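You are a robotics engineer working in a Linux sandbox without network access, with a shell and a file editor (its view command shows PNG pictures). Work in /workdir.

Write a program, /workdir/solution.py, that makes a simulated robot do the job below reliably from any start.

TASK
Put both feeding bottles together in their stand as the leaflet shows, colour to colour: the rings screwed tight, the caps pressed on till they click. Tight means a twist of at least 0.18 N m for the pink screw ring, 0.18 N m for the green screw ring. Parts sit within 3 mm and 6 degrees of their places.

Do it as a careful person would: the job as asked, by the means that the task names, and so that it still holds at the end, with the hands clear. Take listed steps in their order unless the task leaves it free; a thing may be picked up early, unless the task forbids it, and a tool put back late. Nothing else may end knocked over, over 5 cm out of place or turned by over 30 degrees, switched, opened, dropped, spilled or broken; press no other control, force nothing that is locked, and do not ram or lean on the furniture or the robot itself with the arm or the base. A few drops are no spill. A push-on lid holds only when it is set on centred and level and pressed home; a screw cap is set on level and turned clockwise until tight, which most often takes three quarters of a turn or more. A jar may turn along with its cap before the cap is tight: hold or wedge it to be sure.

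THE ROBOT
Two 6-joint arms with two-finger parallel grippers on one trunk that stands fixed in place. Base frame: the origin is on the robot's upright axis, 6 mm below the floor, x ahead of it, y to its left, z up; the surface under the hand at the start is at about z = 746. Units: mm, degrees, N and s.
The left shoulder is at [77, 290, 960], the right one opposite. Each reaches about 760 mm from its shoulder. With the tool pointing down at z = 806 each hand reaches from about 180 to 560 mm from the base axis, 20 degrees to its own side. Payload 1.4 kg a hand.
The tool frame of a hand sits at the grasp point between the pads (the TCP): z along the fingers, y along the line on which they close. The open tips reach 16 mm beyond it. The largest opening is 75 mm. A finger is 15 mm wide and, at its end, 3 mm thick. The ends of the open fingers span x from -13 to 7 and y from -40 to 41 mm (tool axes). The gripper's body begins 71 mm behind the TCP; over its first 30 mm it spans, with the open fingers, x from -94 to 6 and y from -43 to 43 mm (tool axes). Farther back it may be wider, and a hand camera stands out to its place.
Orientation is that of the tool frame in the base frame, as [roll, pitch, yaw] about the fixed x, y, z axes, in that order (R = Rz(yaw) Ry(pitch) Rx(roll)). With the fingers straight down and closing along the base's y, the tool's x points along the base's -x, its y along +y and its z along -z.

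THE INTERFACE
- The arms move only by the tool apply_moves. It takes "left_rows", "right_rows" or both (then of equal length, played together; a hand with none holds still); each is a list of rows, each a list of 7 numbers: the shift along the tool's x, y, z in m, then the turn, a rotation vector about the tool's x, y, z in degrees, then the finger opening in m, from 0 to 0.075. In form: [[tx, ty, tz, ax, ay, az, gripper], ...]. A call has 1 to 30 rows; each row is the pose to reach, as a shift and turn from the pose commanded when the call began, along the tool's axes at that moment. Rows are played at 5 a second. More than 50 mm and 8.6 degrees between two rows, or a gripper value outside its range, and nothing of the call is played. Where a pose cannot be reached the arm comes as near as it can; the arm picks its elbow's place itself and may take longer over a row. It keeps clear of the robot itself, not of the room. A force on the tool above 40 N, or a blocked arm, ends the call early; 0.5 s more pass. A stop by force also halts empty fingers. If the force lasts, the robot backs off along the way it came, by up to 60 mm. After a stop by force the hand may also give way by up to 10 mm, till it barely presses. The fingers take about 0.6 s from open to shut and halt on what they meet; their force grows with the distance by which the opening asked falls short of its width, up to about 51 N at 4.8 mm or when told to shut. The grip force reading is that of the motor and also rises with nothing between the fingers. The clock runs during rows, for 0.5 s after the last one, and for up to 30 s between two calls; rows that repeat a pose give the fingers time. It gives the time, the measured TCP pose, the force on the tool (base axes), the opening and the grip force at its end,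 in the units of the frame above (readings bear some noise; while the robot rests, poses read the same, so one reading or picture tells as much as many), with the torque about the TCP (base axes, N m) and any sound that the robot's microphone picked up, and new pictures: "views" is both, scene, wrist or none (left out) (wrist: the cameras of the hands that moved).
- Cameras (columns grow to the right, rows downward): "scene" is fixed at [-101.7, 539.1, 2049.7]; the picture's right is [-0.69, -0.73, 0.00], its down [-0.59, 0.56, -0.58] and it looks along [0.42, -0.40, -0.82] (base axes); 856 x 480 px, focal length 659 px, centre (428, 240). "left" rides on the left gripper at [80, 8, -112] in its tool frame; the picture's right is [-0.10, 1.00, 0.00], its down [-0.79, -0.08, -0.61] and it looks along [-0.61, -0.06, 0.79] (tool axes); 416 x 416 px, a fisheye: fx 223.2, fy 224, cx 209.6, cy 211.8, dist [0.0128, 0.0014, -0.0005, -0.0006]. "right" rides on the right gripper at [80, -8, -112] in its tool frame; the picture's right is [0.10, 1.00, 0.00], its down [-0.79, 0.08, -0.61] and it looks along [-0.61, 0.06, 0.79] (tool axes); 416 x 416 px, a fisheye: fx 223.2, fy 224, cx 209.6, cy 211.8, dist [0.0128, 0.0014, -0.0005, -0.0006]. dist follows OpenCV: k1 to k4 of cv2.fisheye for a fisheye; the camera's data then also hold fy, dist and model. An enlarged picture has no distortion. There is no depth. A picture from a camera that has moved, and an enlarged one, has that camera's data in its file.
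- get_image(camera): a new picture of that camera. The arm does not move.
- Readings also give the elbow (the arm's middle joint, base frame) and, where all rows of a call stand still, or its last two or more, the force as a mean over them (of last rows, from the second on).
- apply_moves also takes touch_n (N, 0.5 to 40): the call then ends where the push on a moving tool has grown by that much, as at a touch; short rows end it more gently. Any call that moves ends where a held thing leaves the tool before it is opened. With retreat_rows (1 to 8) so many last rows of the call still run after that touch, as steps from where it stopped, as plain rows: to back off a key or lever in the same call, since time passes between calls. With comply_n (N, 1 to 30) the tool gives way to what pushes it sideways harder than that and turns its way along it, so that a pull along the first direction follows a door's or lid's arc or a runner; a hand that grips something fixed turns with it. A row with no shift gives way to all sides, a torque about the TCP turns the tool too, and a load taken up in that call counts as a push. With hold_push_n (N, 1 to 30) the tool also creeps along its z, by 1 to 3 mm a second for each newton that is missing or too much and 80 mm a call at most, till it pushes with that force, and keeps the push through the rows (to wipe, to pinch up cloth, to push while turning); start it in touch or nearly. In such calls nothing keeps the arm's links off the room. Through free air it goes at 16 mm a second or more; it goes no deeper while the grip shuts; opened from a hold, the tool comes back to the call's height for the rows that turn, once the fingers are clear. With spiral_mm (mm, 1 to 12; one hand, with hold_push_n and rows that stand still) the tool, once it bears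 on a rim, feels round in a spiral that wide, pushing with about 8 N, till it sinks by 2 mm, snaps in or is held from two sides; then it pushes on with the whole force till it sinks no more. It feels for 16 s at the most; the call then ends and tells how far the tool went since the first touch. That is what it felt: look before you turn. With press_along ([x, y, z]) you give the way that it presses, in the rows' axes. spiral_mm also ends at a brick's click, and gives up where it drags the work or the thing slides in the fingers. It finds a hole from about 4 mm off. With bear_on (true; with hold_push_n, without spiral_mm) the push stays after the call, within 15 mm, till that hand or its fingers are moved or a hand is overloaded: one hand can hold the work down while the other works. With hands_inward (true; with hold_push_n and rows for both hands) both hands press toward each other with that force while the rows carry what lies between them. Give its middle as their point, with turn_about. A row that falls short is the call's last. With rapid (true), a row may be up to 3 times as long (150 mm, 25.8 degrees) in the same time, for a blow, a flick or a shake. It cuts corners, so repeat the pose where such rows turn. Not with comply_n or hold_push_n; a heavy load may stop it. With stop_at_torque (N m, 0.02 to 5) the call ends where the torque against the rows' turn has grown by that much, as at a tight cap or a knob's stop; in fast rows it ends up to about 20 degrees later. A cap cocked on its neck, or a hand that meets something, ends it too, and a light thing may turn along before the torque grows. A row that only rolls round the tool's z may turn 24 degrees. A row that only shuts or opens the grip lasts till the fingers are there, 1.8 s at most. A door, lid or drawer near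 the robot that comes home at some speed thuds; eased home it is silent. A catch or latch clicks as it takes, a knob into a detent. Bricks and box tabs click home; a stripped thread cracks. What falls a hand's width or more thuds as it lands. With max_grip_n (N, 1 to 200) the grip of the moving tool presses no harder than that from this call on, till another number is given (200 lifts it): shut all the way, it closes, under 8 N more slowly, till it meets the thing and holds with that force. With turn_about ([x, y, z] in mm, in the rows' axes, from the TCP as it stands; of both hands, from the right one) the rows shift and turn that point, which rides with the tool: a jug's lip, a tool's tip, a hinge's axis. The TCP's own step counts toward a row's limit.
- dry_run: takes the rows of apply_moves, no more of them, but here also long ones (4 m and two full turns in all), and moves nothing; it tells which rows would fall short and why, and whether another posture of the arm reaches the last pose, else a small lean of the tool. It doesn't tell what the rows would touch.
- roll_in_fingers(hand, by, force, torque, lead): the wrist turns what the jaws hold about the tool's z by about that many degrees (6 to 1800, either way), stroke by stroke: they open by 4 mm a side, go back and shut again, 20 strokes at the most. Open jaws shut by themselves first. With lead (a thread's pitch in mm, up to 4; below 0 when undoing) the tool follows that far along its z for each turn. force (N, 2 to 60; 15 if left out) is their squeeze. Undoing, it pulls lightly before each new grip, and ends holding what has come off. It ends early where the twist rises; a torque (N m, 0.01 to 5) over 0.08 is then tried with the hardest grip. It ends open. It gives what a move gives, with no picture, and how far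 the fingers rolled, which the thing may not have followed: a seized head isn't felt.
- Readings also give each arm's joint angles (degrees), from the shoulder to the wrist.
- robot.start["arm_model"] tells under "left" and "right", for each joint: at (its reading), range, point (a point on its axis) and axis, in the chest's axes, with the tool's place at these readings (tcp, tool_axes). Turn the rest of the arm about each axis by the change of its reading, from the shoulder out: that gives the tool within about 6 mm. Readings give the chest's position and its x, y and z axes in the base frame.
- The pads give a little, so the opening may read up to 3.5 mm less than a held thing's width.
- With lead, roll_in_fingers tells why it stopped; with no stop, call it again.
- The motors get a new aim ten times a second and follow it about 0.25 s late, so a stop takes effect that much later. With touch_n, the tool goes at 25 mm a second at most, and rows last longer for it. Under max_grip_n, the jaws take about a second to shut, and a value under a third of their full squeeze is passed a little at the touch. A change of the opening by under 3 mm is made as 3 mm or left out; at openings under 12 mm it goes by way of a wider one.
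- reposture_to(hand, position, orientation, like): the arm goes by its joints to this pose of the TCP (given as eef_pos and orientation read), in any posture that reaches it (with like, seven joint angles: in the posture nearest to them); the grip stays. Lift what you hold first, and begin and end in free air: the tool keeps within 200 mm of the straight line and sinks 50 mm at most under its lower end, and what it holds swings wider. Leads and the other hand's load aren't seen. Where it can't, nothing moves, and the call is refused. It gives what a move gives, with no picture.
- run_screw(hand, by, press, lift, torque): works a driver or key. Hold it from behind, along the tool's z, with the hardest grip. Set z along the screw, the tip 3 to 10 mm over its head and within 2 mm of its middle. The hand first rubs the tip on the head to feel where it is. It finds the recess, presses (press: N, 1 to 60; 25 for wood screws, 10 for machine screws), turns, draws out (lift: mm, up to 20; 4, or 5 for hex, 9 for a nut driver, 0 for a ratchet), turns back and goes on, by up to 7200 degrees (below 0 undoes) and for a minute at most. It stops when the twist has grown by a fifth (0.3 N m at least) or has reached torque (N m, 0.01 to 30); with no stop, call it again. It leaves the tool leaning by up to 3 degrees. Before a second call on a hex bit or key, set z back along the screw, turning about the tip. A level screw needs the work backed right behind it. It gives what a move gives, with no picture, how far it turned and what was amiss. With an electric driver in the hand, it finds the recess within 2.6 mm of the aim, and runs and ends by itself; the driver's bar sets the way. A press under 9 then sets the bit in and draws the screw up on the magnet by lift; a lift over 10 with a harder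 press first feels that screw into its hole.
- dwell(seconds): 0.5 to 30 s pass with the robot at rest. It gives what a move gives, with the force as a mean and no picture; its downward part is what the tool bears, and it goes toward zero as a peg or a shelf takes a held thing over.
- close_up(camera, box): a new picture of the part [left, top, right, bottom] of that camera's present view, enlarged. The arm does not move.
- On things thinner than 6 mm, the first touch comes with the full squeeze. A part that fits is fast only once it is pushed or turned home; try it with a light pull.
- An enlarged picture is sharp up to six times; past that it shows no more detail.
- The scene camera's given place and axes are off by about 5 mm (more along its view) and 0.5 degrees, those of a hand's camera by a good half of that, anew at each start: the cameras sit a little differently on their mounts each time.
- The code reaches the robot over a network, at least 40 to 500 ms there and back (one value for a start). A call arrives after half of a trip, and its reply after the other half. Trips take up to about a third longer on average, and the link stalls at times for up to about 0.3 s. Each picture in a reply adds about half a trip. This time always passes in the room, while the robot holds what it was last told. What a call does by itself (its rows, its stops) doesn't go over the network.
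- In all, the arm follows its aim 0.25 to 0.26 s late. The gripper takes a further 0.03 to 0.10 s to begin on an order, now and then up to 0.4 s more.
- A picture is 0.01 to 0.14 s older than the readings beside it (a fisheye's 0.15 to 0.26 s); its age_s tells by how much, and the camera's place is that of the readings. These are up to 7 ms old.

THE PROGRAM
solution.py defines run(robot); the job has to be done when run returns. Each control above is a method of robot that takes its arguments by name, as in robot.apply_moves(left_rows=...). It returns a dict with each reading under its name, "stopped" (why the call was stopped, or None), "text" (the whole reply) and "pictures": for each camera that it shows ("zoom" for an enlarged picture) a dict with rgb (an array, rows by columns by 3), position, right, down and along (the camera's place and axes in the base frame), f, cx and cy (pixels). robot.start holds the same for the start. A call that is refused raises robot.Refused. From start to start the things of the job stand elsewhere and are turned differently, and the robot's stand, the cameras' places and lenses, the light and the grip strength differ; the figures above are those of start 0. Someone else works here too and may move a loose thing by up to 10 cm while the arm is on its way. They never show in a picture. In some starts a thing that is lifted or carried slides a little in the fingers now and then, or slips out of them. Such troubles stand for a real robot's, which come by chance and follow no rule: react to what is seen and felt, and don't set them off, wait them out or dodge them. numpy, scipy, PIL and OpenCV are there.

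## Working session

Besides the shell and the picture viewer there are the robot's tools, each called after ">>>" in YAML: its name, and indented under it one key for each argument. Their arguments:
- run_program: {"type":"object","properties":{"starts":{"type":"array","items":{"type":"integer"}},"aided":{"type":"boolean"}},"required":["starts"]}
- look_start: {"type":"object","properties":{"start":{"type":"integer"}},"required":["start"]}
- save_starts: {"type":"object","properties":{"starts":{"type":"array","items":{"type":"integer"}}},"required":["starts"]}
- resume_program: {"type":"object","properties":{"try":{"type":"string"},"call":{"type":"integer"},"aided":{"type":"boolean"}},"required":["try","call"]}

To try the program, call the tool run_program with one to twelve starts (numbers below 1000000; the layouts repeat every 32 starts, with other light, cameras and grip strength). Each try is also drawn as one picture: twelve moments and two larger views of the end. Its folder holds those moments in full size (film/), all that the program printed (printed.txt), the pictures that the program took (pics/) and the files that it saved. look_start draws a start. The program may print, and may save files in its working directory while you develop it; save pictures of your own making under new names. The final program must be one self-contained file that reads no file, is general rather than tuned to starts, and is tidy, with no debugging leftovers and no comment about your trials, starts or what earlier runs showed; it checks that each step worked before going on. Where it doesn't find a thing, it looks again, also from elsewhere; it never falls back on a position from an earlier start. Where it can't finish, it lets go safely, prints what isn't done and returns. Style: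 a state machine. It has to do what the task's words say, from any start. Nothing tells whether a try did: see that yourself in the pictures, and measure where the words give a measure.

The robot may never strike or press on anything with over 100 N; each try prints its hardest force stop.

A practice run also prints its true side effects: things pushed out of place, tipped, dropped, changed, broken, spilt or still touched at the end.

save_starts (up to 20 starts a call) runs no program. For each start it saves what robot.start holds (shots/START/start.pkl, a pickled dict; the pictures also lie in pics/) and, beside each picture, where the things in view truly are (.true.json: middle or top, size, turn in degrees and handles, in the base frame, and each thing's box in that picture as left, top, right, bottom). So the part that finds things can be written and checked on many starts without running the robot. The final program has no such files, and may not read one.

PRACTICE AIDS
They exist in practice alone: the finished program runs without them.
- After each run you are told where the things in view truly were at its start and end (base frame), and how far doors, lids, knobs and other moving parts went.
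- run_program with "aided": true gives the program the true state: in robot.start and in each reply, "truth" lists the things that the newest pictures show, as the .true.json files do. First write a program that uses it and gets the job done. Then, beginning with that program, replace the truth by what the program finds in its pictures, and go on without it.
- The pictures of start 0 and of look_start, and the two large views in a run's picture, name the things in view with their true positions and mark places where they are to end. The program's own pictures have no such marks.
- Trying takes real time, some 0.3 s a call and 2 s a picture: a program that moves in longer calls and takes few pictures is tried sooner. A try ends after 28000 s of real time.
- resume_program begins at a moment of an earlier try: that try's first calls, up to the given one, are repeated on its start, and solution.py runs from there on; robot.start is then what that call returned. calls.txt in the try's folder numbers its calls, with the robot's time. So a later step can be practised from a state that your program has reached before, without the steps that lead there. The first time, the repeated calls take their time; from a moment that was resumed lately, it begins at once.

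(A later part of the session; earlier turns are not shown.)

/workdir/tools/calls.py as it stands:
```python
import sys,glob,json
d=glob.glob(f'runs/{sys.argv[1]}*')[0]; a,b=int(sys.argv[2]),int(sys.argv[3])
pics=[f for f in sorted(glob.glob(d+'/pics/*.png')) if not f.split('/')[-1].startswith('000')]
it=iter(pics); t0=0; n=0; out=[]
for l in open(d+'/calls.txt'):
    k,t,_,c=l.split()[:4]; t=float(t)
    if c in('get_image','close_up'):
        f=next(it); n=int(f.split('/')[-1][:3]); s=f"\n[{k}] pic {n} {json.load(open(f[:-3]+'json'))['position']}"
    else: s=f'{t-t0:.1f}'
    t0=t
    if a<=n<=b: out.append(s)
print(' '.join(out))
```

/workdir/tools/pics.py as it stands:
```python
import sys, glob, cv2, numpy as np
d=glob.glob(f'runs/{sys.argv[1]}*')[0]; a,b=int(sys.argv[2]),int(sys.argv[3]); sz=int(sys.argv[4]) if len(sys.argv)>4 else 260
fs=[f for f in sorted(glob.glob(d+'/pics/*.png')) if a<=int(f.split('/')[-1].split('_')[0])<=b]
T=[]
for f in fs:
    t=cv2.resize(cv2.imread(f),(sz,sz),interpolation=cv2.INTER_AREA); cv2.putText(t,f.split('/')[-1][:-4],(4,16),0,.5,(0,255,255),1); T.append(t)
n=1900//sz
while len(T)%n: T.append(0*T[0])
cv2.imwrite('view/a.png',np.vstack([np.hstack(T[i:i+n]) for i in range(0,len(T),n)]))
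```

```bash
cd /workdir && cat src/90_job.py
```

```text
# ---------------------------------------------------------------- the job, as a state machine

# A picture or posture so odd that the reckoning fails counts as trouble, too.
MISHAPS = (Trouble, ArithmeticError, LookupError, ValueError, cv2.error)


class State(Enum):
    SURVEY = auto()
    CHOOSE = auto()
    SEARCH = auto()
    ROLL = auto()
    PICK = auto()
    LIFT = auto()
    CARRY = auto()
    SET_DOWN = auto()
    ALIGN = auto()
    LOWER = auto()
    SCREW = auto()
    CLAMP = auto()
    TIGHTEN = auto()
    PRESS = auto()
    RELEASE = auto()
    CHECK = auto()
    RECOVER = auto()
    INSPECT = auto()
    FINISH = auto()
    DONE = auto()


class Job:
    """Each state has a method of its name, which does a step, checks it and returns the next state."""
    # Tool poses from a shoulder: bearing to its own side, distance, height, tilt outward, lean and roll.
    PARKED = (45, 270, 50, 10, 0, 0)
    LOOKOUTS = ((-20, 330, 100, 32, 0, 0), (-45, 270, 50, 8, 0, 0),
                (-50, 400, 60, 25, 10, -55), (15, 330, 60, 25, -10, 50))
    MOST_STATES, MOST_SETBACKS, MOST_SEARCHES, MOST_TRIES_A_HOLD = 1500, 12, 24, 3
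    TIGHT = 0.4           # N m, with a margin over what is asked
    SCREW_PUSH = 10       # N; it also keeps the bottle from turning in its hole
    THREAD_TURN = 640     # degrees after which a ring should be down
    # Where a part is tried while it strikes its support (mm): toward the camera, which judges distance least well,
    # and aside.
    PROBES = ((0.7, 0), (2, 0), (-0.6, 0), (0.5, 1.4), (0.5, -1.4), (3.3, 0), (-1.9, 0))
    PRESS_PUSHES = (6, 12, 17, 21, 25, 29, 33)

    def __init__(self, robot):
        self.body = Body(robot)
        self.world = World(self.body.arms)
        self.eyes = Eyes(self.body, self.world)
        self.planner = Planner(self.world)
        self.move = self.spin = self.released = self.failed = None
        self.fewest_open = len(self.world.open_steps())
        self.setbacks = self.searches = self.tries = self.probe = 0
        self.state, self.inspected = State.SURVEY, False

    def run(self):
        for count in itertools.count():
            if self.state is State.DONE:
                return
            spent = count > self.MOST_STATES or self.setbacks > self.MOST_SETBACKS
            if (spent and self.state in (State.CHOOSE, State.CARRY)) or self.setbacks > 2 * self.MOST_SETBACKS:
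                self.state = State.FINISH
            self.state = self.step(self.state)

    def step(self, state):
        try:
            return getattr(self, state.name.lower())()
        except MISHAPS as trouble:
            print(f"{state.name.lower()}: {trouble}")
            self.setbacks += 1
            self.tries += 1
            if state is not State.RECOVER:
                self.failed = state
            return State.RECOVER

    @staticmethod
    def posture(arm, bearing, distance, height, tilt, lean, roll):
        return joint_angles(spin(Z, bearing * arm.side) @ shift((distance, 0, height)) @ spin(Y, 180 - tilt)
                            @ spin(X, lean * arm.side) @ spin(Z, roll * arm.side))

    def go(self, arm, angles):
        if norm(angles - arm.angles) > 4:
            arm.travel(self.planner.route(arm, angles))

    def park(self, arm):
        self.go(arm, self.posture(arm, *self.PARKED))

    def go_over(self, opening):
        """Goes over the thing of the move. Tells whether it is still where the move was planned for."""
        arm, thing, grip = self.move.arm, self.move.thing, self.move.grip
        planned, arm.gap = thing.pose @ grip, opening
        self.park(self.world.other(arm))
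        self.go(arm, arm.angles_for(shift(self.planner.way_up(thing)) @ planned))
        self.world.stir(thing.carrier or thing)
        self.eyes.review(arm)
        if LOST in (thing.state, (thing.carrier or thing).state) or not alike(planned, thing.pose @ grip, 12, 8):
            return False
        arm.way_out = shift(self.planner.way_up(thing)) @ thing.pose @ grip
        arm.settle(arm.way_out, tolerance=4)
        return True

    def look_toward(self, spot):
        """Looks at a spot on the table from a new place."""
        arm = min(self.world.arms,
                  key=lambda arm: norm(spot - arm.shoulder[:2, 3]) + self.planner.random.uniform(0, 200))
        self.park(self.world.other(arm))
        self.go(arm, self.planner.lookout(arm, self.eyes.lenses[arm].mount, np.r_[spot, self.world.table.height]))
        self.eyes.review(arm)

    def goal(self):
        """Where the load is to come to rest."""
        move = self.move
        return (move.arm.load.seat_on(move.support) if move.support else move.rest) @ self.spin

    def tool_over_goal(self, height):
        tool = raised(self.goal(), height) @ inverse(self.move.arm.hold)
        toward_camera = unit((apply(tool, CAMERA_BALLS[0, :3]) - self.goal()[:3, 3]) * [1, 1, 0])
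        return shift(np.dot(self.PROBES[self.probe], [toward_camera, np.cross(Z, toward_camera)])) @ tool

    def settle_load(self, height, **options):
        """Brings the point of the load that first meets its support over its goal."""
        arm, part = self.move.arm, self.move.arm.load.part
        arm.settle(self.tool_over_goal(height), point=apply(arm.hold, part.guide * Z), **options)

    def load_height(self):
        return (self.move.arm.load.pose - self.goal())[2, 3]

    def check_thing(self, strict=False):
        """Measures where the thing is that is to be taken."""
        arm, thing = self.move.arm, self.move.thing
        if not self.eyes.confirm(self.eyes.look_at(arm, thing), thing, strict):
            thing.become(LOST)
            raise Trouble(f"the {thing} is no longer in front of the fingers")

    def check_load(self, view, **options):
        """Measures how the load is held. It has to be seen before it goes into its place."""
        if not view.arm.holds() or (not self.eyes.find_in_hand(view, **options) and self.move.support):
            raise Trouble(f"the {view.arm.load} is not in the hand as it should be")

    def clicked(self):
        return any("snap" in sound for sound in self.body.sounds)

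    def is_down(self, ring):
        return ring.turned >= self.THREAD_TURN * (1 if ring.proud < 2.5 else 2)

    # ------------------------------------------------------------ the states

    def survey(self):
        """Looks over the table from high up with both cameras."""
        for arm in self.body.arms:
            arm.travel([self.posture(arm, *self.PARKED)])
        for arm in self.body.arms:
            for lookout in self.LOOKOUTS:
                arm.travel([self.posture(arm, *lookout)])
                self.eyes.review(arm)
            arm.travel([self.posture(arm, *self.PARKED)])
        return State.CHOOSE

    def choose(self):
        """Plans the next move for the first step of the leaflet that is not done."""
        world, planner = self.world, self.planner
        world.note_seated()
        steps = world.open_steps()
        if len(steps) < self.fewest_open:
            self.fewest_open, self.setbacks = len(steps), 0
        if not steps:
            return State.FINISH if self.inspected else State.INSPECT
        if world.lost():
            return State.SEARCH if self.searches < self.MOST_SEARCHES else State.FINISH
        planner.note_table()
        planner.daring = self.setbacks
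        self.eyes.clues, self.eyes.thorough = {}, False
        kind = steps[0][0]
        begun = [rider for bottle in world.bottles for rider in bottle.riders
                 if rider.kind == kind and (kind, bottle) in steps]
        moves = [planner.regrip(rider, kind == "ring" and not self.is_down(rider)) for rider in begun]
        if len(steps) == len(world.parts):
            moves = planner.rescue()
        wanted = [(thing, support) for thing in world.parts for support in world.places_for(thing)
                  if thing.kind == kind and thing.state == LOOSE and not thing.sits_on(support)]
        moves = moves or [planner.transfer(thing, support) for thing, support in wanted]
        if all(move.cost == np.inf for move in moves):
            for thing, _ in wanted:
                thing.become(LOST)
            raise Trouble(f"no way was found to handle a {kind}")
        self.move, self.inspected = min(moves, key=lambda move: move.cost), False
        return State.PICK if self.move.drags is None else State.ROLL

    def search(self):
        """Looks for a lost thing from a new place: at a clue, ever farther round where it was, or anywhere."""
        lost, random = self.world.lost(), self.planner.random
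        spot = random.uniform((250, -500), (700, 500))
        if self.searches % 3 < 2 and lost[0].colour in self.eyes.clues:
            spot = self.eyes.clues.pop(lost[0].colour)[:2]
        elif self.searches < self.MOST_SEARCHES / 2 and lost[0].pose is not None:
            spot = lost[0].middle[:2] + random.normal(0, 20 * self.searches, 2)
        self.searches += 1
        self.eyes.thorough = self.searches > 2
        self.look_toward(spot)
        if len(self.world.lost()) < len(lost):
            self.searches = 0
        return State.CHOOSE

    def roll(self):
        """Rolls a thing that lies too far away to be taken nearer, under the flat of the fingers."""
        arm, thing, grip = self.move.arm, self.move.thing, self.move.grip
        if self.go_over(opening=0):
            arm.line(thing.pose @ grip, pace=6)
            arm.way_out = shift(self.move.drags[-1]) @ arm.way_out
            arm.line(*(shift(self.move.drags) @ thing.pose @ grip), pace=6)
            arm.back_out()
            thing.become(LOST)
        return State.CHOOSE

    def pick(self):
        """Takes hold of a thing."""
        arm, thing, grip = self.move.arm, self.move.thing, self.move.grip
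        self.tries = 0
        self.body.sounds.clear()
        if not self.go_over(thing.part.opening):
            return State.CHOOSE
        if thing.state == LOOSE:
            self.check_thing(strict=self.setbacks < self.MOST_SETBACKS / 2)
        arm.line(raised(thing.pose @ grip, 2))
        self.check_thing()
        arm.settle(thing.pose @ grip, point=PAD)
        arm.shut(thing.part.squeeze)
        width = 2 * thing.shape.radius_at(apply(grip, PAD)[2])
        if not min(thing.part.squashes) * width - 7 < arm.opening < width + 5:
            raise Trouble(f"the fingers shut to {arm.opening} mm on the {thing}")
        if thing.state == SEATED and not self.is_down(thing):
            arm.take(thing)
            return State.SCREW if thing.kind == "ring" else State.PRESS
        if thing.state == SEATED:
            self.move.support = self.world.stand
        arm.take(thing.carrier or thing)
        return State.LIFT

    def lift(self):
        arm, thing, load = self.move.arm, self.move.thing, self.move.arm.load
        before, arm.way_out = load.pose, shift(self.planner.way_up(load)) @ arm.tool
        arm.back_out()
        if not arm.holds():
            raise Trouble(f"the {load} did not come along")
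        if load is thing:
            return State.CARRY
        view = self.eyes.look_at(arm, load, self.world.stand)
        if self.eyes.find_in_hand(view) or not self.eyes.fit(view, load, before, doubt_of(2, 2, 2, 2, 2, 2)).good:
            return State.CLAMP
        arm.take(thing)
        self.world.lay(load, before, 0)
        self.move.support, thing.turned = load, 0.0
        raise Trouble(f"the {thing} came off its bottle")

    def carry(self):
        """Takes the load over its place, and looks at both."""
        move, arm, self.probe = self.move, self.move.arm, 0
        if self.tries >= self.MOST_TRIES_A_HOLD or move.support not in self.world.places_for(arm.load):
            move.support = None
        if move.support:
            places = [arm.load.seat_on(move.support)]
        elif self.tries or move.rest is None:
            places = self.planner.rests(arm.load, as_it_is=self.tries > self.MOST_TRIES_A_HOLD)
        else:
            places = [move.rest]
        move.rest, self.spin = self.planner.placing(arm, places, bool(move.support))
        hover = arm.load.part.hover if move.support else RISE
        planned = self.tool_over_goal(hover)
        self.go(arm, arm.angles_for(planned))
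        if move.support:
            self.world.stir(move.support)
        self.eyes.review(arm)
        self.check_load(self.eyes.look_at(arm, arm.load))
        if ((move.support and move.support not in self.world.places_for(arm.load))
                or not alike(planned, self.tool_over_goal(hover), 15, 10)):
            raise Trouble(f"the {arm.load} or its place has shifted")
        arm.way_out = self.tool_over_goal(hover)
        self.settle_load(hover, tolerance=3)
        return State.ALIGN if move.support else State.SET_DOWN

    def set_down(self):
        """Lowers the load onto the table."""
        self.move.arm.line(self.tool_over_goal(6))
        self.move.arm.settle(self.tool_over_goal(0), tolerance=1.2)
        return State.RELEASE

    def align(self):
        """Lines the load up by eye just over its support."""
        arm, support, part = self.move.arm, self.move.support, self.move.arm.load.part
        arm.line(self.tool_over_goal(part.entry + 11))
        for _ in range(3):
            view, before = self.eyes.look_at(arm, arm.load, support), arm.tool
            self.eyes.confirm(view, support)
            self.check_load(view, most_swing=8)  # half hidden in its support, it can look more tilted than it is
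            self.settle_load(part.entry + 4, tolerance=0.8)
            if alike(before, arm.tool, 14, 4):
                break
        return State.LOWER

    def lower(self):
        """Lowers the load into its place: gently at first, to feel whether it enters."""
        arm, part = self.move.arm, self.move.arm.load.part
        entered = max(part.entry - 7, part.release)
        self.settle_load(entered, tolerance=1.3, tries=3)
        down = self.load_height() < entered + 3.7
        if down and part.bears:
            arm.line(self.tool_over_goal(part.release - 2), pace=5)
            down = self.load_height() < max(entered - 1, part.release + 4)
        elif down:
            self.settle_load(part.release, tolerance=1.3, tries=3)
            down = self.load_height() < part.release + 2.8
        if down:
            return {"ring": State.SCREW, "cap": State.PRESS}.get(arm.load.kind, State.RELEASE)
        if self.probe + 1 == len(self.PROBES):
            raise Trouble(f"the {arm.load} does not go down into its place")
        self.probe += 1
        return State.ALIGN

    def screw(self):
        """Turns a ring by one stroke while pushing its bottle into the stand."""
        arm, ring = self.move.arm, self.move.thing
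        step, before = 4, arm.tool
        path = self.planner.stroke(arm, pose(self.move.support.pose[:3, :3], ring.pose[:3, 3]), step)
        push = self.SCREW_PUSH * (1.6 if ring.turned > self.THREAD_TURN else 1)
        arm.follow([path[0], path[0], *path], push, rest=2)
        ring.turned += -heading((arm.tool @ inverse(before))[:3, 0]) % 360
        return State.RELEASE

    def clamp(self):
        """Holds the bottle out by its ring, and takes its foot with the other hand."""
        arm, bottle = self.move.arm, self.move.arm.load
        holder = self.world.other(arm)
        frame, grip = self.planner.meeting(arm)
        self.go(arm, arm.angles_for(frame @ inverse(arm.hold)))
        self.check_load(self.eyes.look_at(arm, bottle))
        holder.gap = WIDE_OPEN
        self.go(holder, holder.angles_for(bottle.pose @ grip @ shift(-RISE * Z)))
        holder.way_out = holder.tool
        view = self.eyes.look_at(holder, bottle)
        fit = self.eyes.fit(view, bottle, bottle.pose, doubt_of(4, 4, 4, 2, 2, 2))
        target = (fit.pose if fit.good else bottle.pose) @ grip
        holder.settle(target @ shift(-RISE * Z), tolerance=3)
        holder.line(target)
        holder.settle(target, tolerance=1.5)
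        holder.shut(40)
        if not 44 < holder.opening < 56:
            raise Trouble(f"the foot of the {bottle} is not in the hand")
        return State.TIGHTEN

    def tighten(self):
        """Turns the ring in small steps till the hand on the bottle feels the twist."""
        arm, ring, bottle = self.move.arm, self.move.thing, self.move.arm.load
        holder, frame = self.world.other(arm), bottle.pose
        holder.relax()

        def twist():
            force, torque = holder.wrench[:3], holder.wrench[3:]
            return -frame[:3, 2] @ (torque + np.cross(holder.tool[:3, 3] - frame[:3, 3], force) / 1000)

        idle = twist()
        for angles in self.planner.stroke(arm, frame, 2)[1:]:
            arm.follow([angles], rest=0)
            if twist() - max(idle, 0) > self.TIGHT:
                ring.fast = True
                break
        else:
            ring.turned = self.THREAD_TURN - 200
        arm.relax()
        holder.open(WIDE_OPEN)
        holder.back_out()
        self.park(holder)
        return State.CARRY

    def press(self):
        """Pushes a cap harder and harder till it clicks."""
        arm, cap = self.move.arm, self.move.thing
        arm.shut(40)
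        height = arm.tool[2, 3]
        for push in self.PRESS_PUSHES:
            arm.follow([arm.angles], push)
            if self.clicked():
                return State.RELEASE
            if height - arm.tool[2, 3] > 8 + 0.8 * push:
                break
        raise Trouble(f"the {cap} did not click")

    def release(self):
        arm, self.released = self.move.arm, self.move.arm.load
        self.released.become(LOST)
        self.released.fast |= self.released.kind == "cap" and self.clicked()
        arm.open(self.move.thing.part.opening)
        arm.way_out = raised(arm.tool, CLEAR)
        arm.back_out()
        return State.CHECK

    def check(self):
        """Looks how the thing that was let go has come to rest."""
        arm, support, thing = self.move.arm, self.move.support, self.released
        if support:
            self.world.stir(support)
            thing.become(LOOSE)
            view = self.eyes.look_at(arm, thing, support)
            self.eyes.confirm(view, support)
            if not self.eyes.find_at(view, thing, thing.seat_on(support)) or not thing.sits_on(support):
                thing.become(LOST)
                raise Trouble(f"the {thing} does not sit in its place")
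        else:
            self.eyes.review(arm)
        return State.CHOOSE

    def recover(self):
        """Frees the hands after trouble. What is still held and free to be carried is put in its place anew."""
        carrying = self.failed in (State.LIFT, State.CARRY, State.SET_DOWN, State.ALIGN,
                                   State.LOWER, State.CLAMP, State.TIGHTEN)
        for arm in sorted(self.body.arms, key=lambda arm: bool(arm.load)):
            arm.get_in_step()
            if arm.load:
                arm.play([arm.command], rest=4)
            if arm.load and not (carrying and arm.holds()):
                self.move.support = None if carrying else self.move.support
                return State.RELEASE
            if not arm.load and not arm.gap:
                arm.open(WIDE_OPEN)
            arm.back_out()
            if self.world.other(arm).load:
                self.park(arm)
        return State.CARRY if any(arm.load for arm in self.body.arms) else State.CHOOSE

    def inspect(self):
        """Looks at the finished bottles once more."""
        self.inspected = True
        self.look_toward(self.world.stand.middle[:2])
        return State.CHOOSE

    def finish(self):
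        """Lets go of what is still held, takes the hands away and tells what is left undone."""
        for arm in sorted(self.body.arms, key=lambda arm: bool(arm.load)):
            with suppress(*MISHAPS):
                arm.get_in_step()
                if arm.load:
                    self.move.support = None
                    rests = self.planner.rests(arm.load, as_it_is=self.tries > self.MOST_TRIES_A_HOLD)
                    self.move.rest, self.spin = self.planner.placing(arm, rests, False)
                    self.go(arm, arm.angles_for(self.tool_over_goal(RISE)))
                    self.set_down()
            with suppress(*MISHAPS):
                arm.open(WIDE_OPEN)
                arm.back_out()
                self.park(arm)
        undone = [f"the {kind} step of the {bottle}" for kind, bottle in self.world.open_steps()]
        print("Not done: " + ", ".join(undone) if undone else "Both bottles are put together in their stand.")
        return State.DONE


def run(robot):
    Job(robot).run()
```

```bash
cd /workdir && python3 tools/pics.py 056_start1049 240 320 310 && python3 tools/calls.py 056_start1049 240 316
```

```text
[206] pic 240 [437.8, 10.5, 858.3] 
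[207] pic 241 [438.0, 10.6, 858.3] 2.1 
[209] pic 243 [436.1, 10.1, 799.0] 1.5 1.3 1.4 3.2 2.1 4.3 
[216] pic 251 [465.1, -219.0, 974.0] 
[217] pic 252 [465.0, -219.0, 974.2] 1.5 
[219] pic 254 [464.7, -217.7, 957.3] 1.5 1.4 1.3 1.4 1.4 1.3 1.4 1.4 1.4 1.4 
[230] pic 266 [464.2, -220.9, 959.0] 1.5 1.4 1.3 1.4 1.4 1.3 1.9 1.0 1.8 
[240] pic 276 [465.0, -220.2, 991.4] 5.5 
[242] pic 278 [362.3, -158.3, 1073.8] 
[243] pic 279 [362.3, -158.3, 1073.8] 
[244] pic 280 [362.3, -158.3, 1073.8] 5.7 
[246] pic 283 [454.0, -224.9, 993.5] 
[247] pic 284 [454.0, -224.9, 993.5] 2.3 
[249] pic 286 [453.6, -223.6, 932.0] 1.4 1.4 1.3 3.4 2.2 3.2 
[256] pic 293 [420.9, -166.1, 1010.0] 
[257] pic 294 [420.9, -166.1, 1010.0] 1.5 
[259] pic 296 [417.9, -164.6, 987.7] 1.6 1.3 1.4 1.4 1.9 1.3 1.4 1.4 1.3 1.4 1.0 1.7 
[272] pic 310 [420.5, -166.4, 1016.9] 5.1 
[274] pic 312 [456.7, -148.5, 1069.3] 
[275] pic 313 [456.8, -148.5, 1069.4] 2.3 
[277] pic 315 [378.0, -158.4, 1064.1] 
[278] pic 316 [377.9, -158.4, 1064.1] 5.1
```

View /workdir/view/a.png

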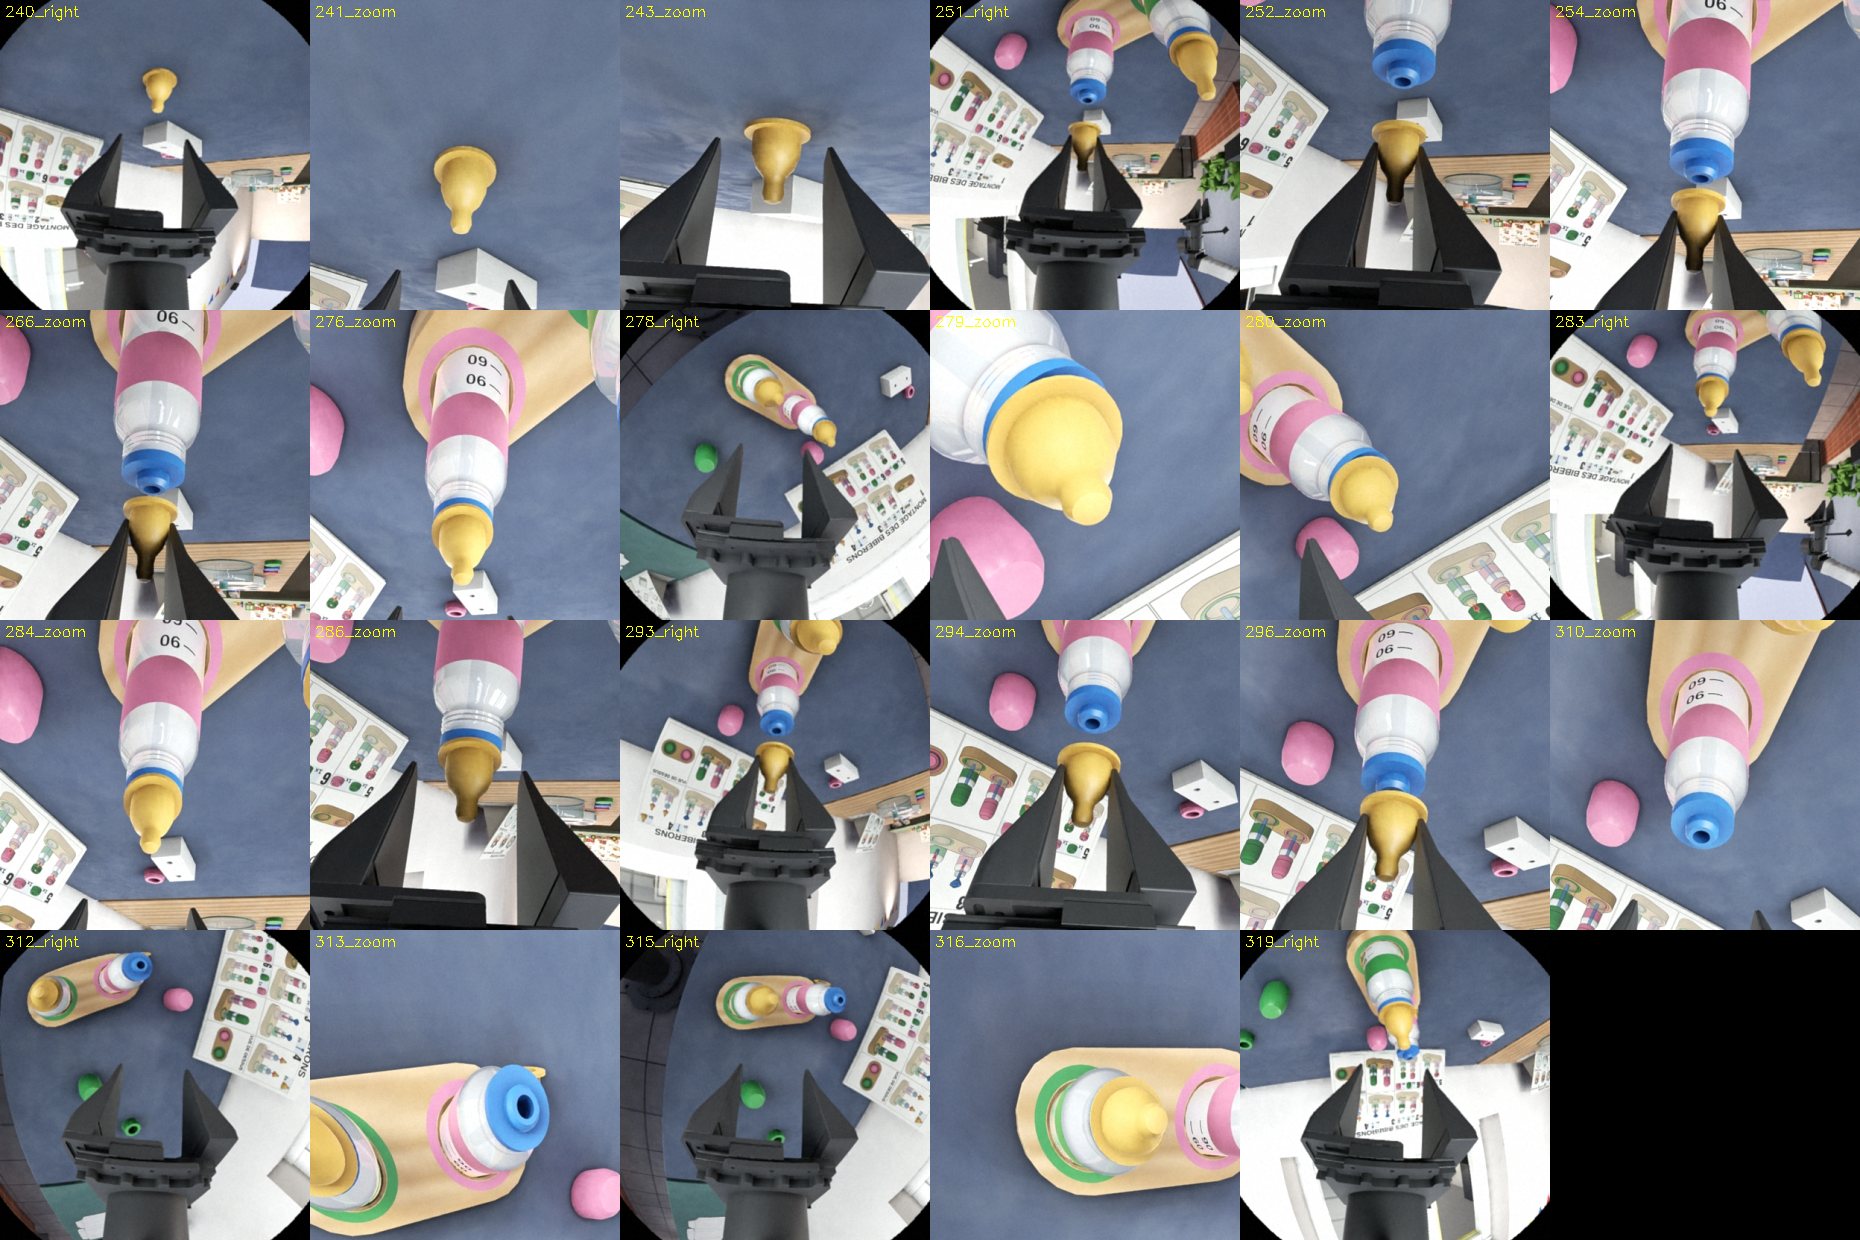

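```bash
cd /workdir && cat src/55_parts.py && grep -n -i -A4 "teat\|tube" src/20_shapes.py | head -60
```

```text
# ---------------------------------------------------------------- how the parts are handled

@dataclass
class Part:
    """How a kind of part is held and put on its support, which is the stand or a bottle (mm and N)."""
    colour: str      # None where it has the colour of its bottle
    seat: float      # height of its underside over that of its support once it is in place
    holds: tuple     # heights on its axis where the pads may take it, the best first
    opening: float   # of the fingers, before and after they hold it
    squeeze: float   # grip force
    hover: float     # height over its seat at which it is clear of its support
    entry: float     # height over its seat at which it would strike its support unless it is lined up well
    release: float   # height over its seat to which it is lowered
    bears: bool      # whether it then bears on its support, or has still to sink into place
    leeway: tuple    # how far aside, how high and how tilted it may be seen and still count as seated
    guide: float = 0  # height on its axis of what has to enter its support
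    squashes: tuple = (1,)  # shares of its width to which the fingers may narrow it


# In the order of the leaflet.
PARTS = {
    "bottle": Part(None, seat=8, holds=(86, 45), opening=75, squeeze=30,
                   hover=52, entry=29, release=0, bears=True, leeway=(12, 8, 7)),
    "tube": Part("blue", seat=28, holds=(101, 66), opening=64, squeeze=20,
                 hover=116, entry=18, release=8, bears=False, leeway=(4, 3.5, 8), guide=90),
    "teat": Part("amber", seat=132, holds=(16,), opening=58, squeeze=6,
                 hover=38, entry=9, release=4, bears=False, leeway=(3.5, 2.5, 6), squashes=(0.7, 0.78, 0.86, 0.94)),
    "ring": Part(None, seat=113.3, holds=(12.5, 16), opening=75, squeeze=30,
                 hover=74, entry=21.5, release=5.5, bears=True, leeway=(4, 9, 7)),
    "cap": Part(None, seat=130, holds=(19,), opening=75, squeeze=14,
                hover=58, entry=7, release=3, bears=True, leeway=(3.5, 5, 6), squashes=(0.93, 0.97, 1)),
}


199:    "tube": Lathe((0, 0), (3.8, 0), (5, 2), (5, 80), (14.6, 92), (15, 98), (18, 98), (18, 104), (9.5, 104),
200-                  (9.2, 108.7), (7.5, 112), (5.3, 112, HOLLOW), (5.3, 106, HOLLOW), (0, 106), rests=(82.3,)),
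201:    "tube's head": Lathe((0, 98), (18, 98), (18, 104), (9.5, 104), (9.2, 108.7), (7.5, 112),
202-                         (5.3, 112, HOLLOW), (5.3, 106, HOLLOW), (0, 106), rests=()),
203:    "teat": Lathe((0, 0), (18, 0), (18, 2.6), (13.7, 2.6), (13.2, 13.5), (12.6, 15.5), (10.5, 20.9), (5.9, 26.7),
204-                  (5.5, 30.6), (6, 34.9), (4.5, 38.8), (0, 40), rests=(0, 110.4)),
205-    "ring": Lathe((19, 20.5, HOLLOW), (19, 0), (24.4, 0), (24.4, 16.2), (22, 16.2), (22, 21.8), (20.8, 23.5),
206-                  (14, 23.5, HOLLOW), (14, 20.5, HOLLOW), (19, 20.5), rests=(0, 90, 180)),
207-    "cap": Lathe((0, 0), (25, 0), (25, 28.4), (22.6, 40.3), (17.2, 48.9), (0, 50), rests=(0, 90, 101.4, 180)),
```

```bash
cd /workdir && cat src/70_eyes.py
```

```text
# ---------------------------------------------------------------- looking

class View(Picture):
    """A picture from a hand's camera, placed by what is known of its arm."""

    def __init__(self, shot, arm, table_tint):
        axes = Rotation.from_matrix(np.c_[shot["right"], shot["down"], shot["along"]]).as_matrix()
        self.arm, self.mount = arm, inverse(arm.shoulder @ tool_frame(arm.readings)) @ pose(axes, shot["position"])
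        super().__init__(shot, arm.camera(self.mount), table_tint)

    @property
    def eye(self):
        return self.place[:3, 3]

    @cached_property
    def _slopes(self):
        return self.arm.camera_slopes(self.mount)

    def slopes_at(self, point):
        """How something seen at a point moves with the arm's errors."""
        return lever(point - self.eye) @ self._slopes

    def refresh(self):
        self.place = self.arm.camera(self.mount)


class Eyes:
    """Takes pictures, and keeps the world's things and the arms' errors in line with them."""
    NEAR = 330

    def __init__(self, body, world):
        self.body, self.world = body, world
        self.lenses = {arm: View(body.robot.start["pictures"][arm.name], arm, None) for arm in body.arms}
        self.postures = {arm: arm.readings for arm in body.arms}
        self.clues, self.thorough = {}, False

    def _view(self, arm, shot):
        kept, fresh = np.ones(len(arm.errors)), np.zeros(len(arm.errors))
        kept[arm.PLAY] = np.exp(-norm(arm.readings - self.postures[arm]) / 30)
        fresh[arm.PLAY] = arm.PLAY_SIZE * np.sqrt(1 - kept[arm.PLAY] ** 2)
        self.world.belief.loosen(arm, doubt_of(fresh), kept)
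        arm.nudge((kept - 1) * arm.errors)
        self.postures[arm] = arm.readings
        return View(shot, arm, self.lenses[arm].table_tint)

    def wide(self, arm):
        view = self._view(arm, self.body.call("get_image", camera=arm.name)["pictures"][arm.name])
        if view.table_tint is None:
            spots = np.array(list(itertools.product(range(380, 580, 15), range(-350, 351, 20),
                                                    [self.world.table.height])))
            pixels = view.project(spots[~self.world.hidden(view.eye, spots)])
            view.table_tint = self.lenses[arm].table_tint = commonest_tint(view.rgb, pixels[view.shows(pixels)])
        return view

    def close(self, arm, points, margin=15):
        """An enlarged picture of some points, with a margin round them."""
        lens = self.lenses[arm]
        lens.refresh()
        size = lens.rgb.shape[0]
        pixels = np.clip(lens.project(points), 0, size)
        scale = lens.scale(points.mean(axis=0))
        half = int(np.clip(max(np.ptp(pixels, axis=0).max() / 2 + margin * scale, 70 * scale), size / 12, size / 3))
        middle = np.clip((pixels.min(axis=0) + pixels.max(axis=0)) / 2, half, size - half).astype(int)
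        reply = self.body.call("close_up", camera=arm.name, box=np.r_[middle - half, middle + half].tolist())
        return self._view(arm, reply["pictures"]["zoom"])

    def look_at(self, arm, thing, support=None):
        """An enlarged picture of a thing and of what is near it of its support."""
        points = apply(thing.pose, thing.shape.corners)
        if support:
            more = apply(support.pose, support.shape.corners)
            points = np.vstack([points, more[norm(more - thing.pose[:3, 3], axis=1) < 90]])
        return self.close(arm, points)

    def fit(self, view, thing, guess, doubt, shape=None):
        backdrop = np.zeros(view.rgb.shape[:2], np.uint8)
        for other in self.world.parts:
            if other is not thing and other.colour == thing.colour and other.state != LOST:
                backdrop |= view.cover(apply(other.pose, other.shape.painted))
        fingers = hand_balls(1, view.arm.opening)[:ON_FINGERS]

        def blends(points):
            mirrored = (cdist(points, apply(view.arm.tool, fingers[:, :3])) - fingers[:, 3]).min(axis=1) < 5
            return mirrored | (sample(backdrop, view.project(points)) > 0)

        if thing.kind == "tube" and self.world.in_a_bottle(apply(guess, 70 * Z)):
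            shape = SHAPES["tube's head"]
        return fit_shape(view, shape or thing.shape, thing.colour, guess, doubt,
                         lambda points: self.world.hidden(view.eye, points, [thing]), blends)

    def measure(self, view, thing, slack=1):
        """Fits a thing near where it is believed to be."""
        doubt = self.world.belief.doubt_about({**thing.slopes, view.arm: -view.slopes_at(thing.pose[:3, 3])})
        carry = lever(thing.pose[:3, 3] - thing.middle)
        return self.fit(view, thing, thing.pose, doubt + slack ** 2 * carry @ carry.T)

    @staticmethod
    def _trust(view, thing, fit):
        """The weight of a fit, allowing for the flaws of the shapes."""
        middle = apply(fit.pose, thing.shape.middle)
        depth, carry = np.r_[0.007 * (middle - view.eye), 0, 0, 0], lever(fit.pose[:3, 3] - middle)
        flaws = ((doubt_of(0.25, 0.25, 0.25, 1, 1, 1) + np.outer(depth, depth))
                 * (60 if thing.colour == "grey" else 9 if thing.carrier else 1))
        flaws[:3, :3] += np.eye(3) * (0.3 / view.scale(middle)) ** 2
        return np.linalg.solve(np.eye(6) + fit.weight @ carry @ flaws @ carry.T, fit.weight)

    def learn(self, view, thing, fit):
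        """Corrects the thing and the arm by a fit."""
        slopes = {**thing.slopes, view.arm: -view.slopes_at(fit.pose[:3, 3])}
        self.world.belief.correct(slopes, step_between(thing.pose, fit.pose), self._trust(view, thing, fit))
        view.refresh()

    def confirm(self, view, thing, strict=False):
        """Learns from a thing if the picture shows it where it is believed to be. False where it is missing there."""
        fit, close = self.measure(view, thing), view.fisheye is None
        if close and not fit.good:
            self.world.stir(thing.carrier or thing)
            fit = max(fit, self.measure(view, thing, slack=2), key=lambda one: one.merit)
        if fit.good and (close or fit.seen > 0.4):
            self.learn(view, thing, fit)
        steady = thing.carrier or thing is self.world.stand
        return (fit.good or fit.seen < 0.4
                or (close and ((fit.likely and not strict) or bool(steady and fit.support > 0.35))))

    def review(self, arm):
        """Checks the things in view against a new picture, and looks in it for those that are lost."""
        view = self.wide(arm)
        loose = sorted((t for t in self.world.things if t.state == LOOSE), key=lambda t: norm(t.middle - view.eye))
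        tops = [t.riders[-1] for t in loose if t.riders and not self.world.lost()]  # a lost part may hide them
        missing = [t for t in loose + tops if not self.confirm(view, t) and t is not self.world.leaflet]
        for thing in missing:
            near = norm(thing.middle - view.eye) < self.NEAR
            if near and (thing.carrier or thing).state == LOOSE and not self.confirm(self.look_at(arm, thing), thing):
                thing.become(LOST)
        view.refresh()
        self.search(view)
        return view

    def _fit_about(self, view, thing, frame, spreads):
        """The best fit about at a pose; in a thorough search, a part may also be perched there askew or end for end."""
        def fit_from(guess, spread):
            carry = lever(guess[:3, 3] - apply(guess, pivot))
            return self.fit(view, thing, guess, carry @ doubt_of(*[spread] * 3, *[1.5 * spread] * 3) @ carry.T)

        pivot = thing.part.holds[0] * Z if thing.kind in PARTS else thing.shape.middle
        fits = [fit_from(frame, spread) for spread in spreads]
        if self.thorough and thing.kind in PARTS:
            fits += [fit_from(raised(frame @ about(pivot, tilt), rise), 6)
                     for tilt in circle(28, 0, 6) for rise in (5, 25)]
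            fits.append(fit_from(end_for_end(thing.shape, max(fits, key=lambda one: one.merit).pose), 2))
        return max(fits, key=lambda one: one.merit + 0.05 * (one is fits[0] and not self.thorough))

    def find_at(self, view, thing, frame):
        """Looks for a thing about at a pose, however it is propped up there. Tells whether it is found."""
        fit = self._fit_about(view, thing, frame, (2, 6))
        if fit.good or (fit.likely and alike(fit.pose, frame, 6, 5)):
            self.world.put(thing, fit.pose)
            self.learn(view, thing, fit)
            return True
        return False

    def find_in_hand(self, view, most_swing=180):
        """Measures how the load sits between the fingers, where it may have swung so far. Tells whether it is found."""
        arm, thing = view.arm, view.arm.load
        pad = apply(arm.tool, PAD)

        def doubt_at(frame, *deviations):
            carry = lever(frame[:3, 3] - pad) @ np.kron(np.eye(2), arm.tool[:3, :3])
            return carry @ doubt_of(*deviations) @ carry.T

        def fits(spread, swung):
            guess = about(pad, swung * arm.tool[:3, 1]) @ thing.pose
            doubt = spread ** 2 * doubt_at(guess, 2, 1, 2, 1.5, 3, 1.5)
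            return [self.fit(view, thing, guess, doubt, Squashed(thing.shape, share)) for share in thing.part.squashes]

        fit = max(fits(0.7, 0), key=lambda one: one.merit)
        for swung in (0, 25, -25, 50, -50):
            if fit.support < (0.72 if swung else 0.9):
                others = [one for one in fits(3, swung) if alike(one.pose, thing.pose, np.inf, most_swing)]
                fit = max([fit, *others], key=lambda one: one.merit + 0.06 * (one is fit))
        if fit.good:
            miss, weight = step_between(thing.pose, fit.pose), self._trust(view, thing, fit)
            doubt = doubt_at(thing.pose, 0.7, 1.2, 0.7, 1, 2, 1)
            doubt *= max(1, surprise_of(miss, weight, doubt) / 8) ** 2
            step = np.linalg.solve(np.linalg.inv(doubt) + weight, weight @ miss)
            arm.hold = inverse(arm.tool) @ nudged(thing.pose, step)
            arm.nudge(0)
        return fit.good or (fit.likely and alike(fit.pose, thing.pose, 8, 8))

    def search(self, view):
        """Looks in a picture for the things that are lost. What has their colour but can't be made out is a clue."""
        for colour in ("wood", "pink", "green", "blue", "amber", "grey"):
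            free = self._free(view, [self.world.stand] if self.thorough and colour != "amber" else [])
            for blob, spot in self._blobs(view, colour, free):
                lost = {t.kind: t for t in self.world.things
                        if t.state == LOST and t.colour == colour and t.kind != "leaflet"}
                fallen = [thing for thing in lost.values()
                          if self.thorough and thing.pose is not None and thing.kind in PARTS]
                if (not self._identify(view, blob, free, lost.values(), False)
                        and not self._identify(view, blob, free, fallen, True)):
                    self.clues[colour] = spot
        if self.world.leaflet.state == LOST:
            self._find_leaflet(view)
        for thing in self.world.lost():
            if thing.pose is not None:
                self._find_again(view, thing)

    def _find_again(self, view, thing):
        """Looks for a lost part where it was, and where it belongs."""
        for frame in [thing.seat_on(support) for support in self.world.places_for(thing)] + [thing.pose]:
            if self._fit_about(view, thing, frame, (3.5,)).support > 0.45:
                found = self.find_at(self.close(view.arm, apply(frame, thing.shape.corners), 25), thing, frame)
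                view.refresh()
                if found:
                    return self.world.note_seated()

    def _free(self, view, ignored):
        """A mask of the pixels that no known thing covers."""
        covered = np.zeros(view.rgb.shape[:2], np.uint8)
        for thing in self.world.things:
            if thing.state != LOST and thing not in [self.world.leaflet, *ignored]:
                covered |= view.cover(apply(thing.pose, thing.shape.pieces))
        return 1 - cv2.dilate(covered, np.ones((3, 3), np.uint8))

    def _blobs(self, view, colour, free):
        """Free patches of a lost thing's colour that lie on the table, with their spots there, the largest first."""
        world = self.world
        if not any(thing.state == LOST and thing.colour == colour for thing in world.things):
            return
        share = view.colour("wood") / 2 + view.colour("amber") if colour in ("wood", "amber") else view.colour(colour)
        mask = np.uint8(share > 0.5) & free
        _, labels, stats, centres = cv2.connectedComponentsWithStats(mask, connectivity=4)
        for label in 1 + np.argsort(-stats[1:, cv2.CC_STAT_AREA]):
            spot = view.on_level(centres[label], world.table.height + 30)
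            area = stats[label, cv2.CC_STAT_AREA] / view.scale(spot) ** 2
            if 350 < area < 40000 and 100 < spot[0] < 950 and abs(spot[1]) < 800:
                blob = np.uint8(labels == label)
                around = cv2.dilate(blob, np.ones((3, 3), np.uint8), iterations=int(15 * view.scale(spot)) + 2) > blob
                if view.colour("table")[around].mean() > 0.2:
                    border = cv2.findContours(blob, cv2.RETR_EXTERNAL, cv2.CHAIN_APPROX_SIMPLE)[0]
                    yield cv2.drawContours(blob, border, -1, 1, -1), spot

    def _lay_over(self, view, blob, free, shape, tilt, bearing):
        """How well a resting shape can cover a blob, and its pose when it does."""
        def centre_of(mask):
            moments = cv2.moments(mask, True)
            return np.array([moments["m10"], moments["m01"]]) / max(moments["m00"], 1)

        frame = shift(self.world.table.height * Z) @ resting(shape, tilt, bearing)
        paint = apply(frame, shape.painted.mean(axis=(0, 1)))
        spot = view.on_level(centre_of(blob), paint[2])
        frame = shift(spot - paint) @ frame
        frame = shift(spot - view.on_level(centre_of(view.cover(apply(frame, shape.painted))), paint[2])) @ frame
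        cover = view.cover(apply(frame, shape.painted)) & (free | blob)
        return cv2.countNonZero(cover & blob) / cv2.countNonZero(cover | blob), frame

    def _fit_new(self, view, thing, tilt, guess, slack):
        """Fits a thing that rests on the table at that tilt, in about the guessed direction from the camera."""
        frame = shift(self.world.table.height * Z) @ resting(thing.shape, tilt, bearing_of(guess, tilt))
        middle = view.on_level(view.project(apply(guess, thing.shape.middle)), apply(frame, thing.shape.middle)[2])
        frame = shift(middle * [1, 1, 0]) @ frame
        turning = 10 if tilt % 180 or thing not in self.world.parts else 1
        doubt = self.world.belief.doubt_about({self.world.table: World.RISE, view.arm: -view.slopes_at(middle)})
        weight = np.linalg.inv(doubt + doubt_of(200, 200, 2 * slack, 1.5 * slack, 1.5 * slack, turning))
        ray = unit(middle - view.eye)
        weight[:3, :3] += (np.eye(3) - np.outer(ray, ray)) / (2 + thing.shape.size / 10) ** 2
        carry = lever(frame[:3, 3] - middle)
        doubt = carry @ np.linalg.inv(weight) @ carry.T
        fit = self.fit(view, thing, frame, doubt)
        fit.support -= max(surprise_of(step_between(frame, fit.pose), fit.weight, doubt) - 15, 0) / 150
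        return fit

    def _identify(self, view, blob, free, things, propped):
        """Tells whether a blob is one of the things, and notes how that rests or is propped up."""
        guesses, slack = [], 8 if propped else 1
        for thing in things:
            for tilt in range(0, 181, 30) if propped else thing.shape.rests:
                bearings = range(0, 360, 15) if tilt % 180 or thing not in self.world.parts else [0]
                laid = sorted((self._lay_over(view, blob, free, thing.shape, tilt, bearing) for bearing in bearings),
                              key=lambda one: -one[0])
                guesses += [(overlap, thing, tilt, frame) for overlap, frame in laid[:4]]
        least = max([0.55] + [guess[0] for guess in guesses]) - 0.22
        rough = [(self._fit_new(view, thing, tilt, frame, slack), thing, tilt)
                 for overlap, thing, tilt, frame in guesses if overlap > least]
        rough = sorted((one for one in rough if one[0].merit > 0.55 and one[0].seen > 0.55),
                       key=lambda one: -one[0].merit)
        if not rough:
            return False
        close = self.close(view.arm, apply(rough[0][0].pose, rough[0][1].shape.corners), 25)
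        guesses = [(thing, tilt, fit.pose) for fit, thing, tilt in rough]
        guesses += [(thing, 180 - tilt, end_for_end(thing.shape, frame))
                    for thing, tilt, frame in guesses if tilt and (propped or 180 - tilt in thing.shape.rests)]
        fit, thing, tilt = max(((self._fit_new(close, thing, tilt, frame, slack), thing, tilt)
                                for thing, tilt, frame in guesses),
                               key=lambda one: one[0].merit + 0.04 * (one[2] == 0))
        if fit.support < (0.8 if propped or tilt == 180 else 0.72) or fit.seen < (0.75 if propped else 0.55):
            return False
        if propped:
            self.world.put(thing, fit.pose)
        else:
            self.world.lay(thing, fit.pose, tilt)
        self.learn(close, thing, fit)
        view.refresh()
        return True

    def _find_leaflet(self, view):
        """Finds the leaflet by its lower edges; it faces the robot from behind the parts."""
        leaflet = self.world.leaflet
        edges = leaflet.shape.outline(view.eye, leaflet.colour, 20)
        x, y, bearing = np.mgrid[480:800:8, -450:451:12, -21:22:3].reshape(3, -1)
        frames = shift(np.c_[x, y, np.full(len(x), self.world.table.height)]) @ spin(Z, bearing)
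        inside, outside = (np.array_split(view.project(apply(frames, edges.points + way * edges.outward)), 4)
                           for way in (-14, 14))
        scores = [(sample(view.colour("grey"), a) * sample(view.colour("table"), b) * view.shows(a)).sum(axis=1)
                  for a, b in zip(inside, outside)]
        fit = self.fit(view, leaflet, frames[np.argmax(np.concatenate(scores))], doubt_of(8, 8, 2, 1, 1, 2))
        if fit.support > 0.7 and fit.seen > 0.55 and fit.weight[1, 1] > 0.5:
            self.world.lay(leaflet, fit.pose, 0)
            self.learn(view, leaflet, fit)
```

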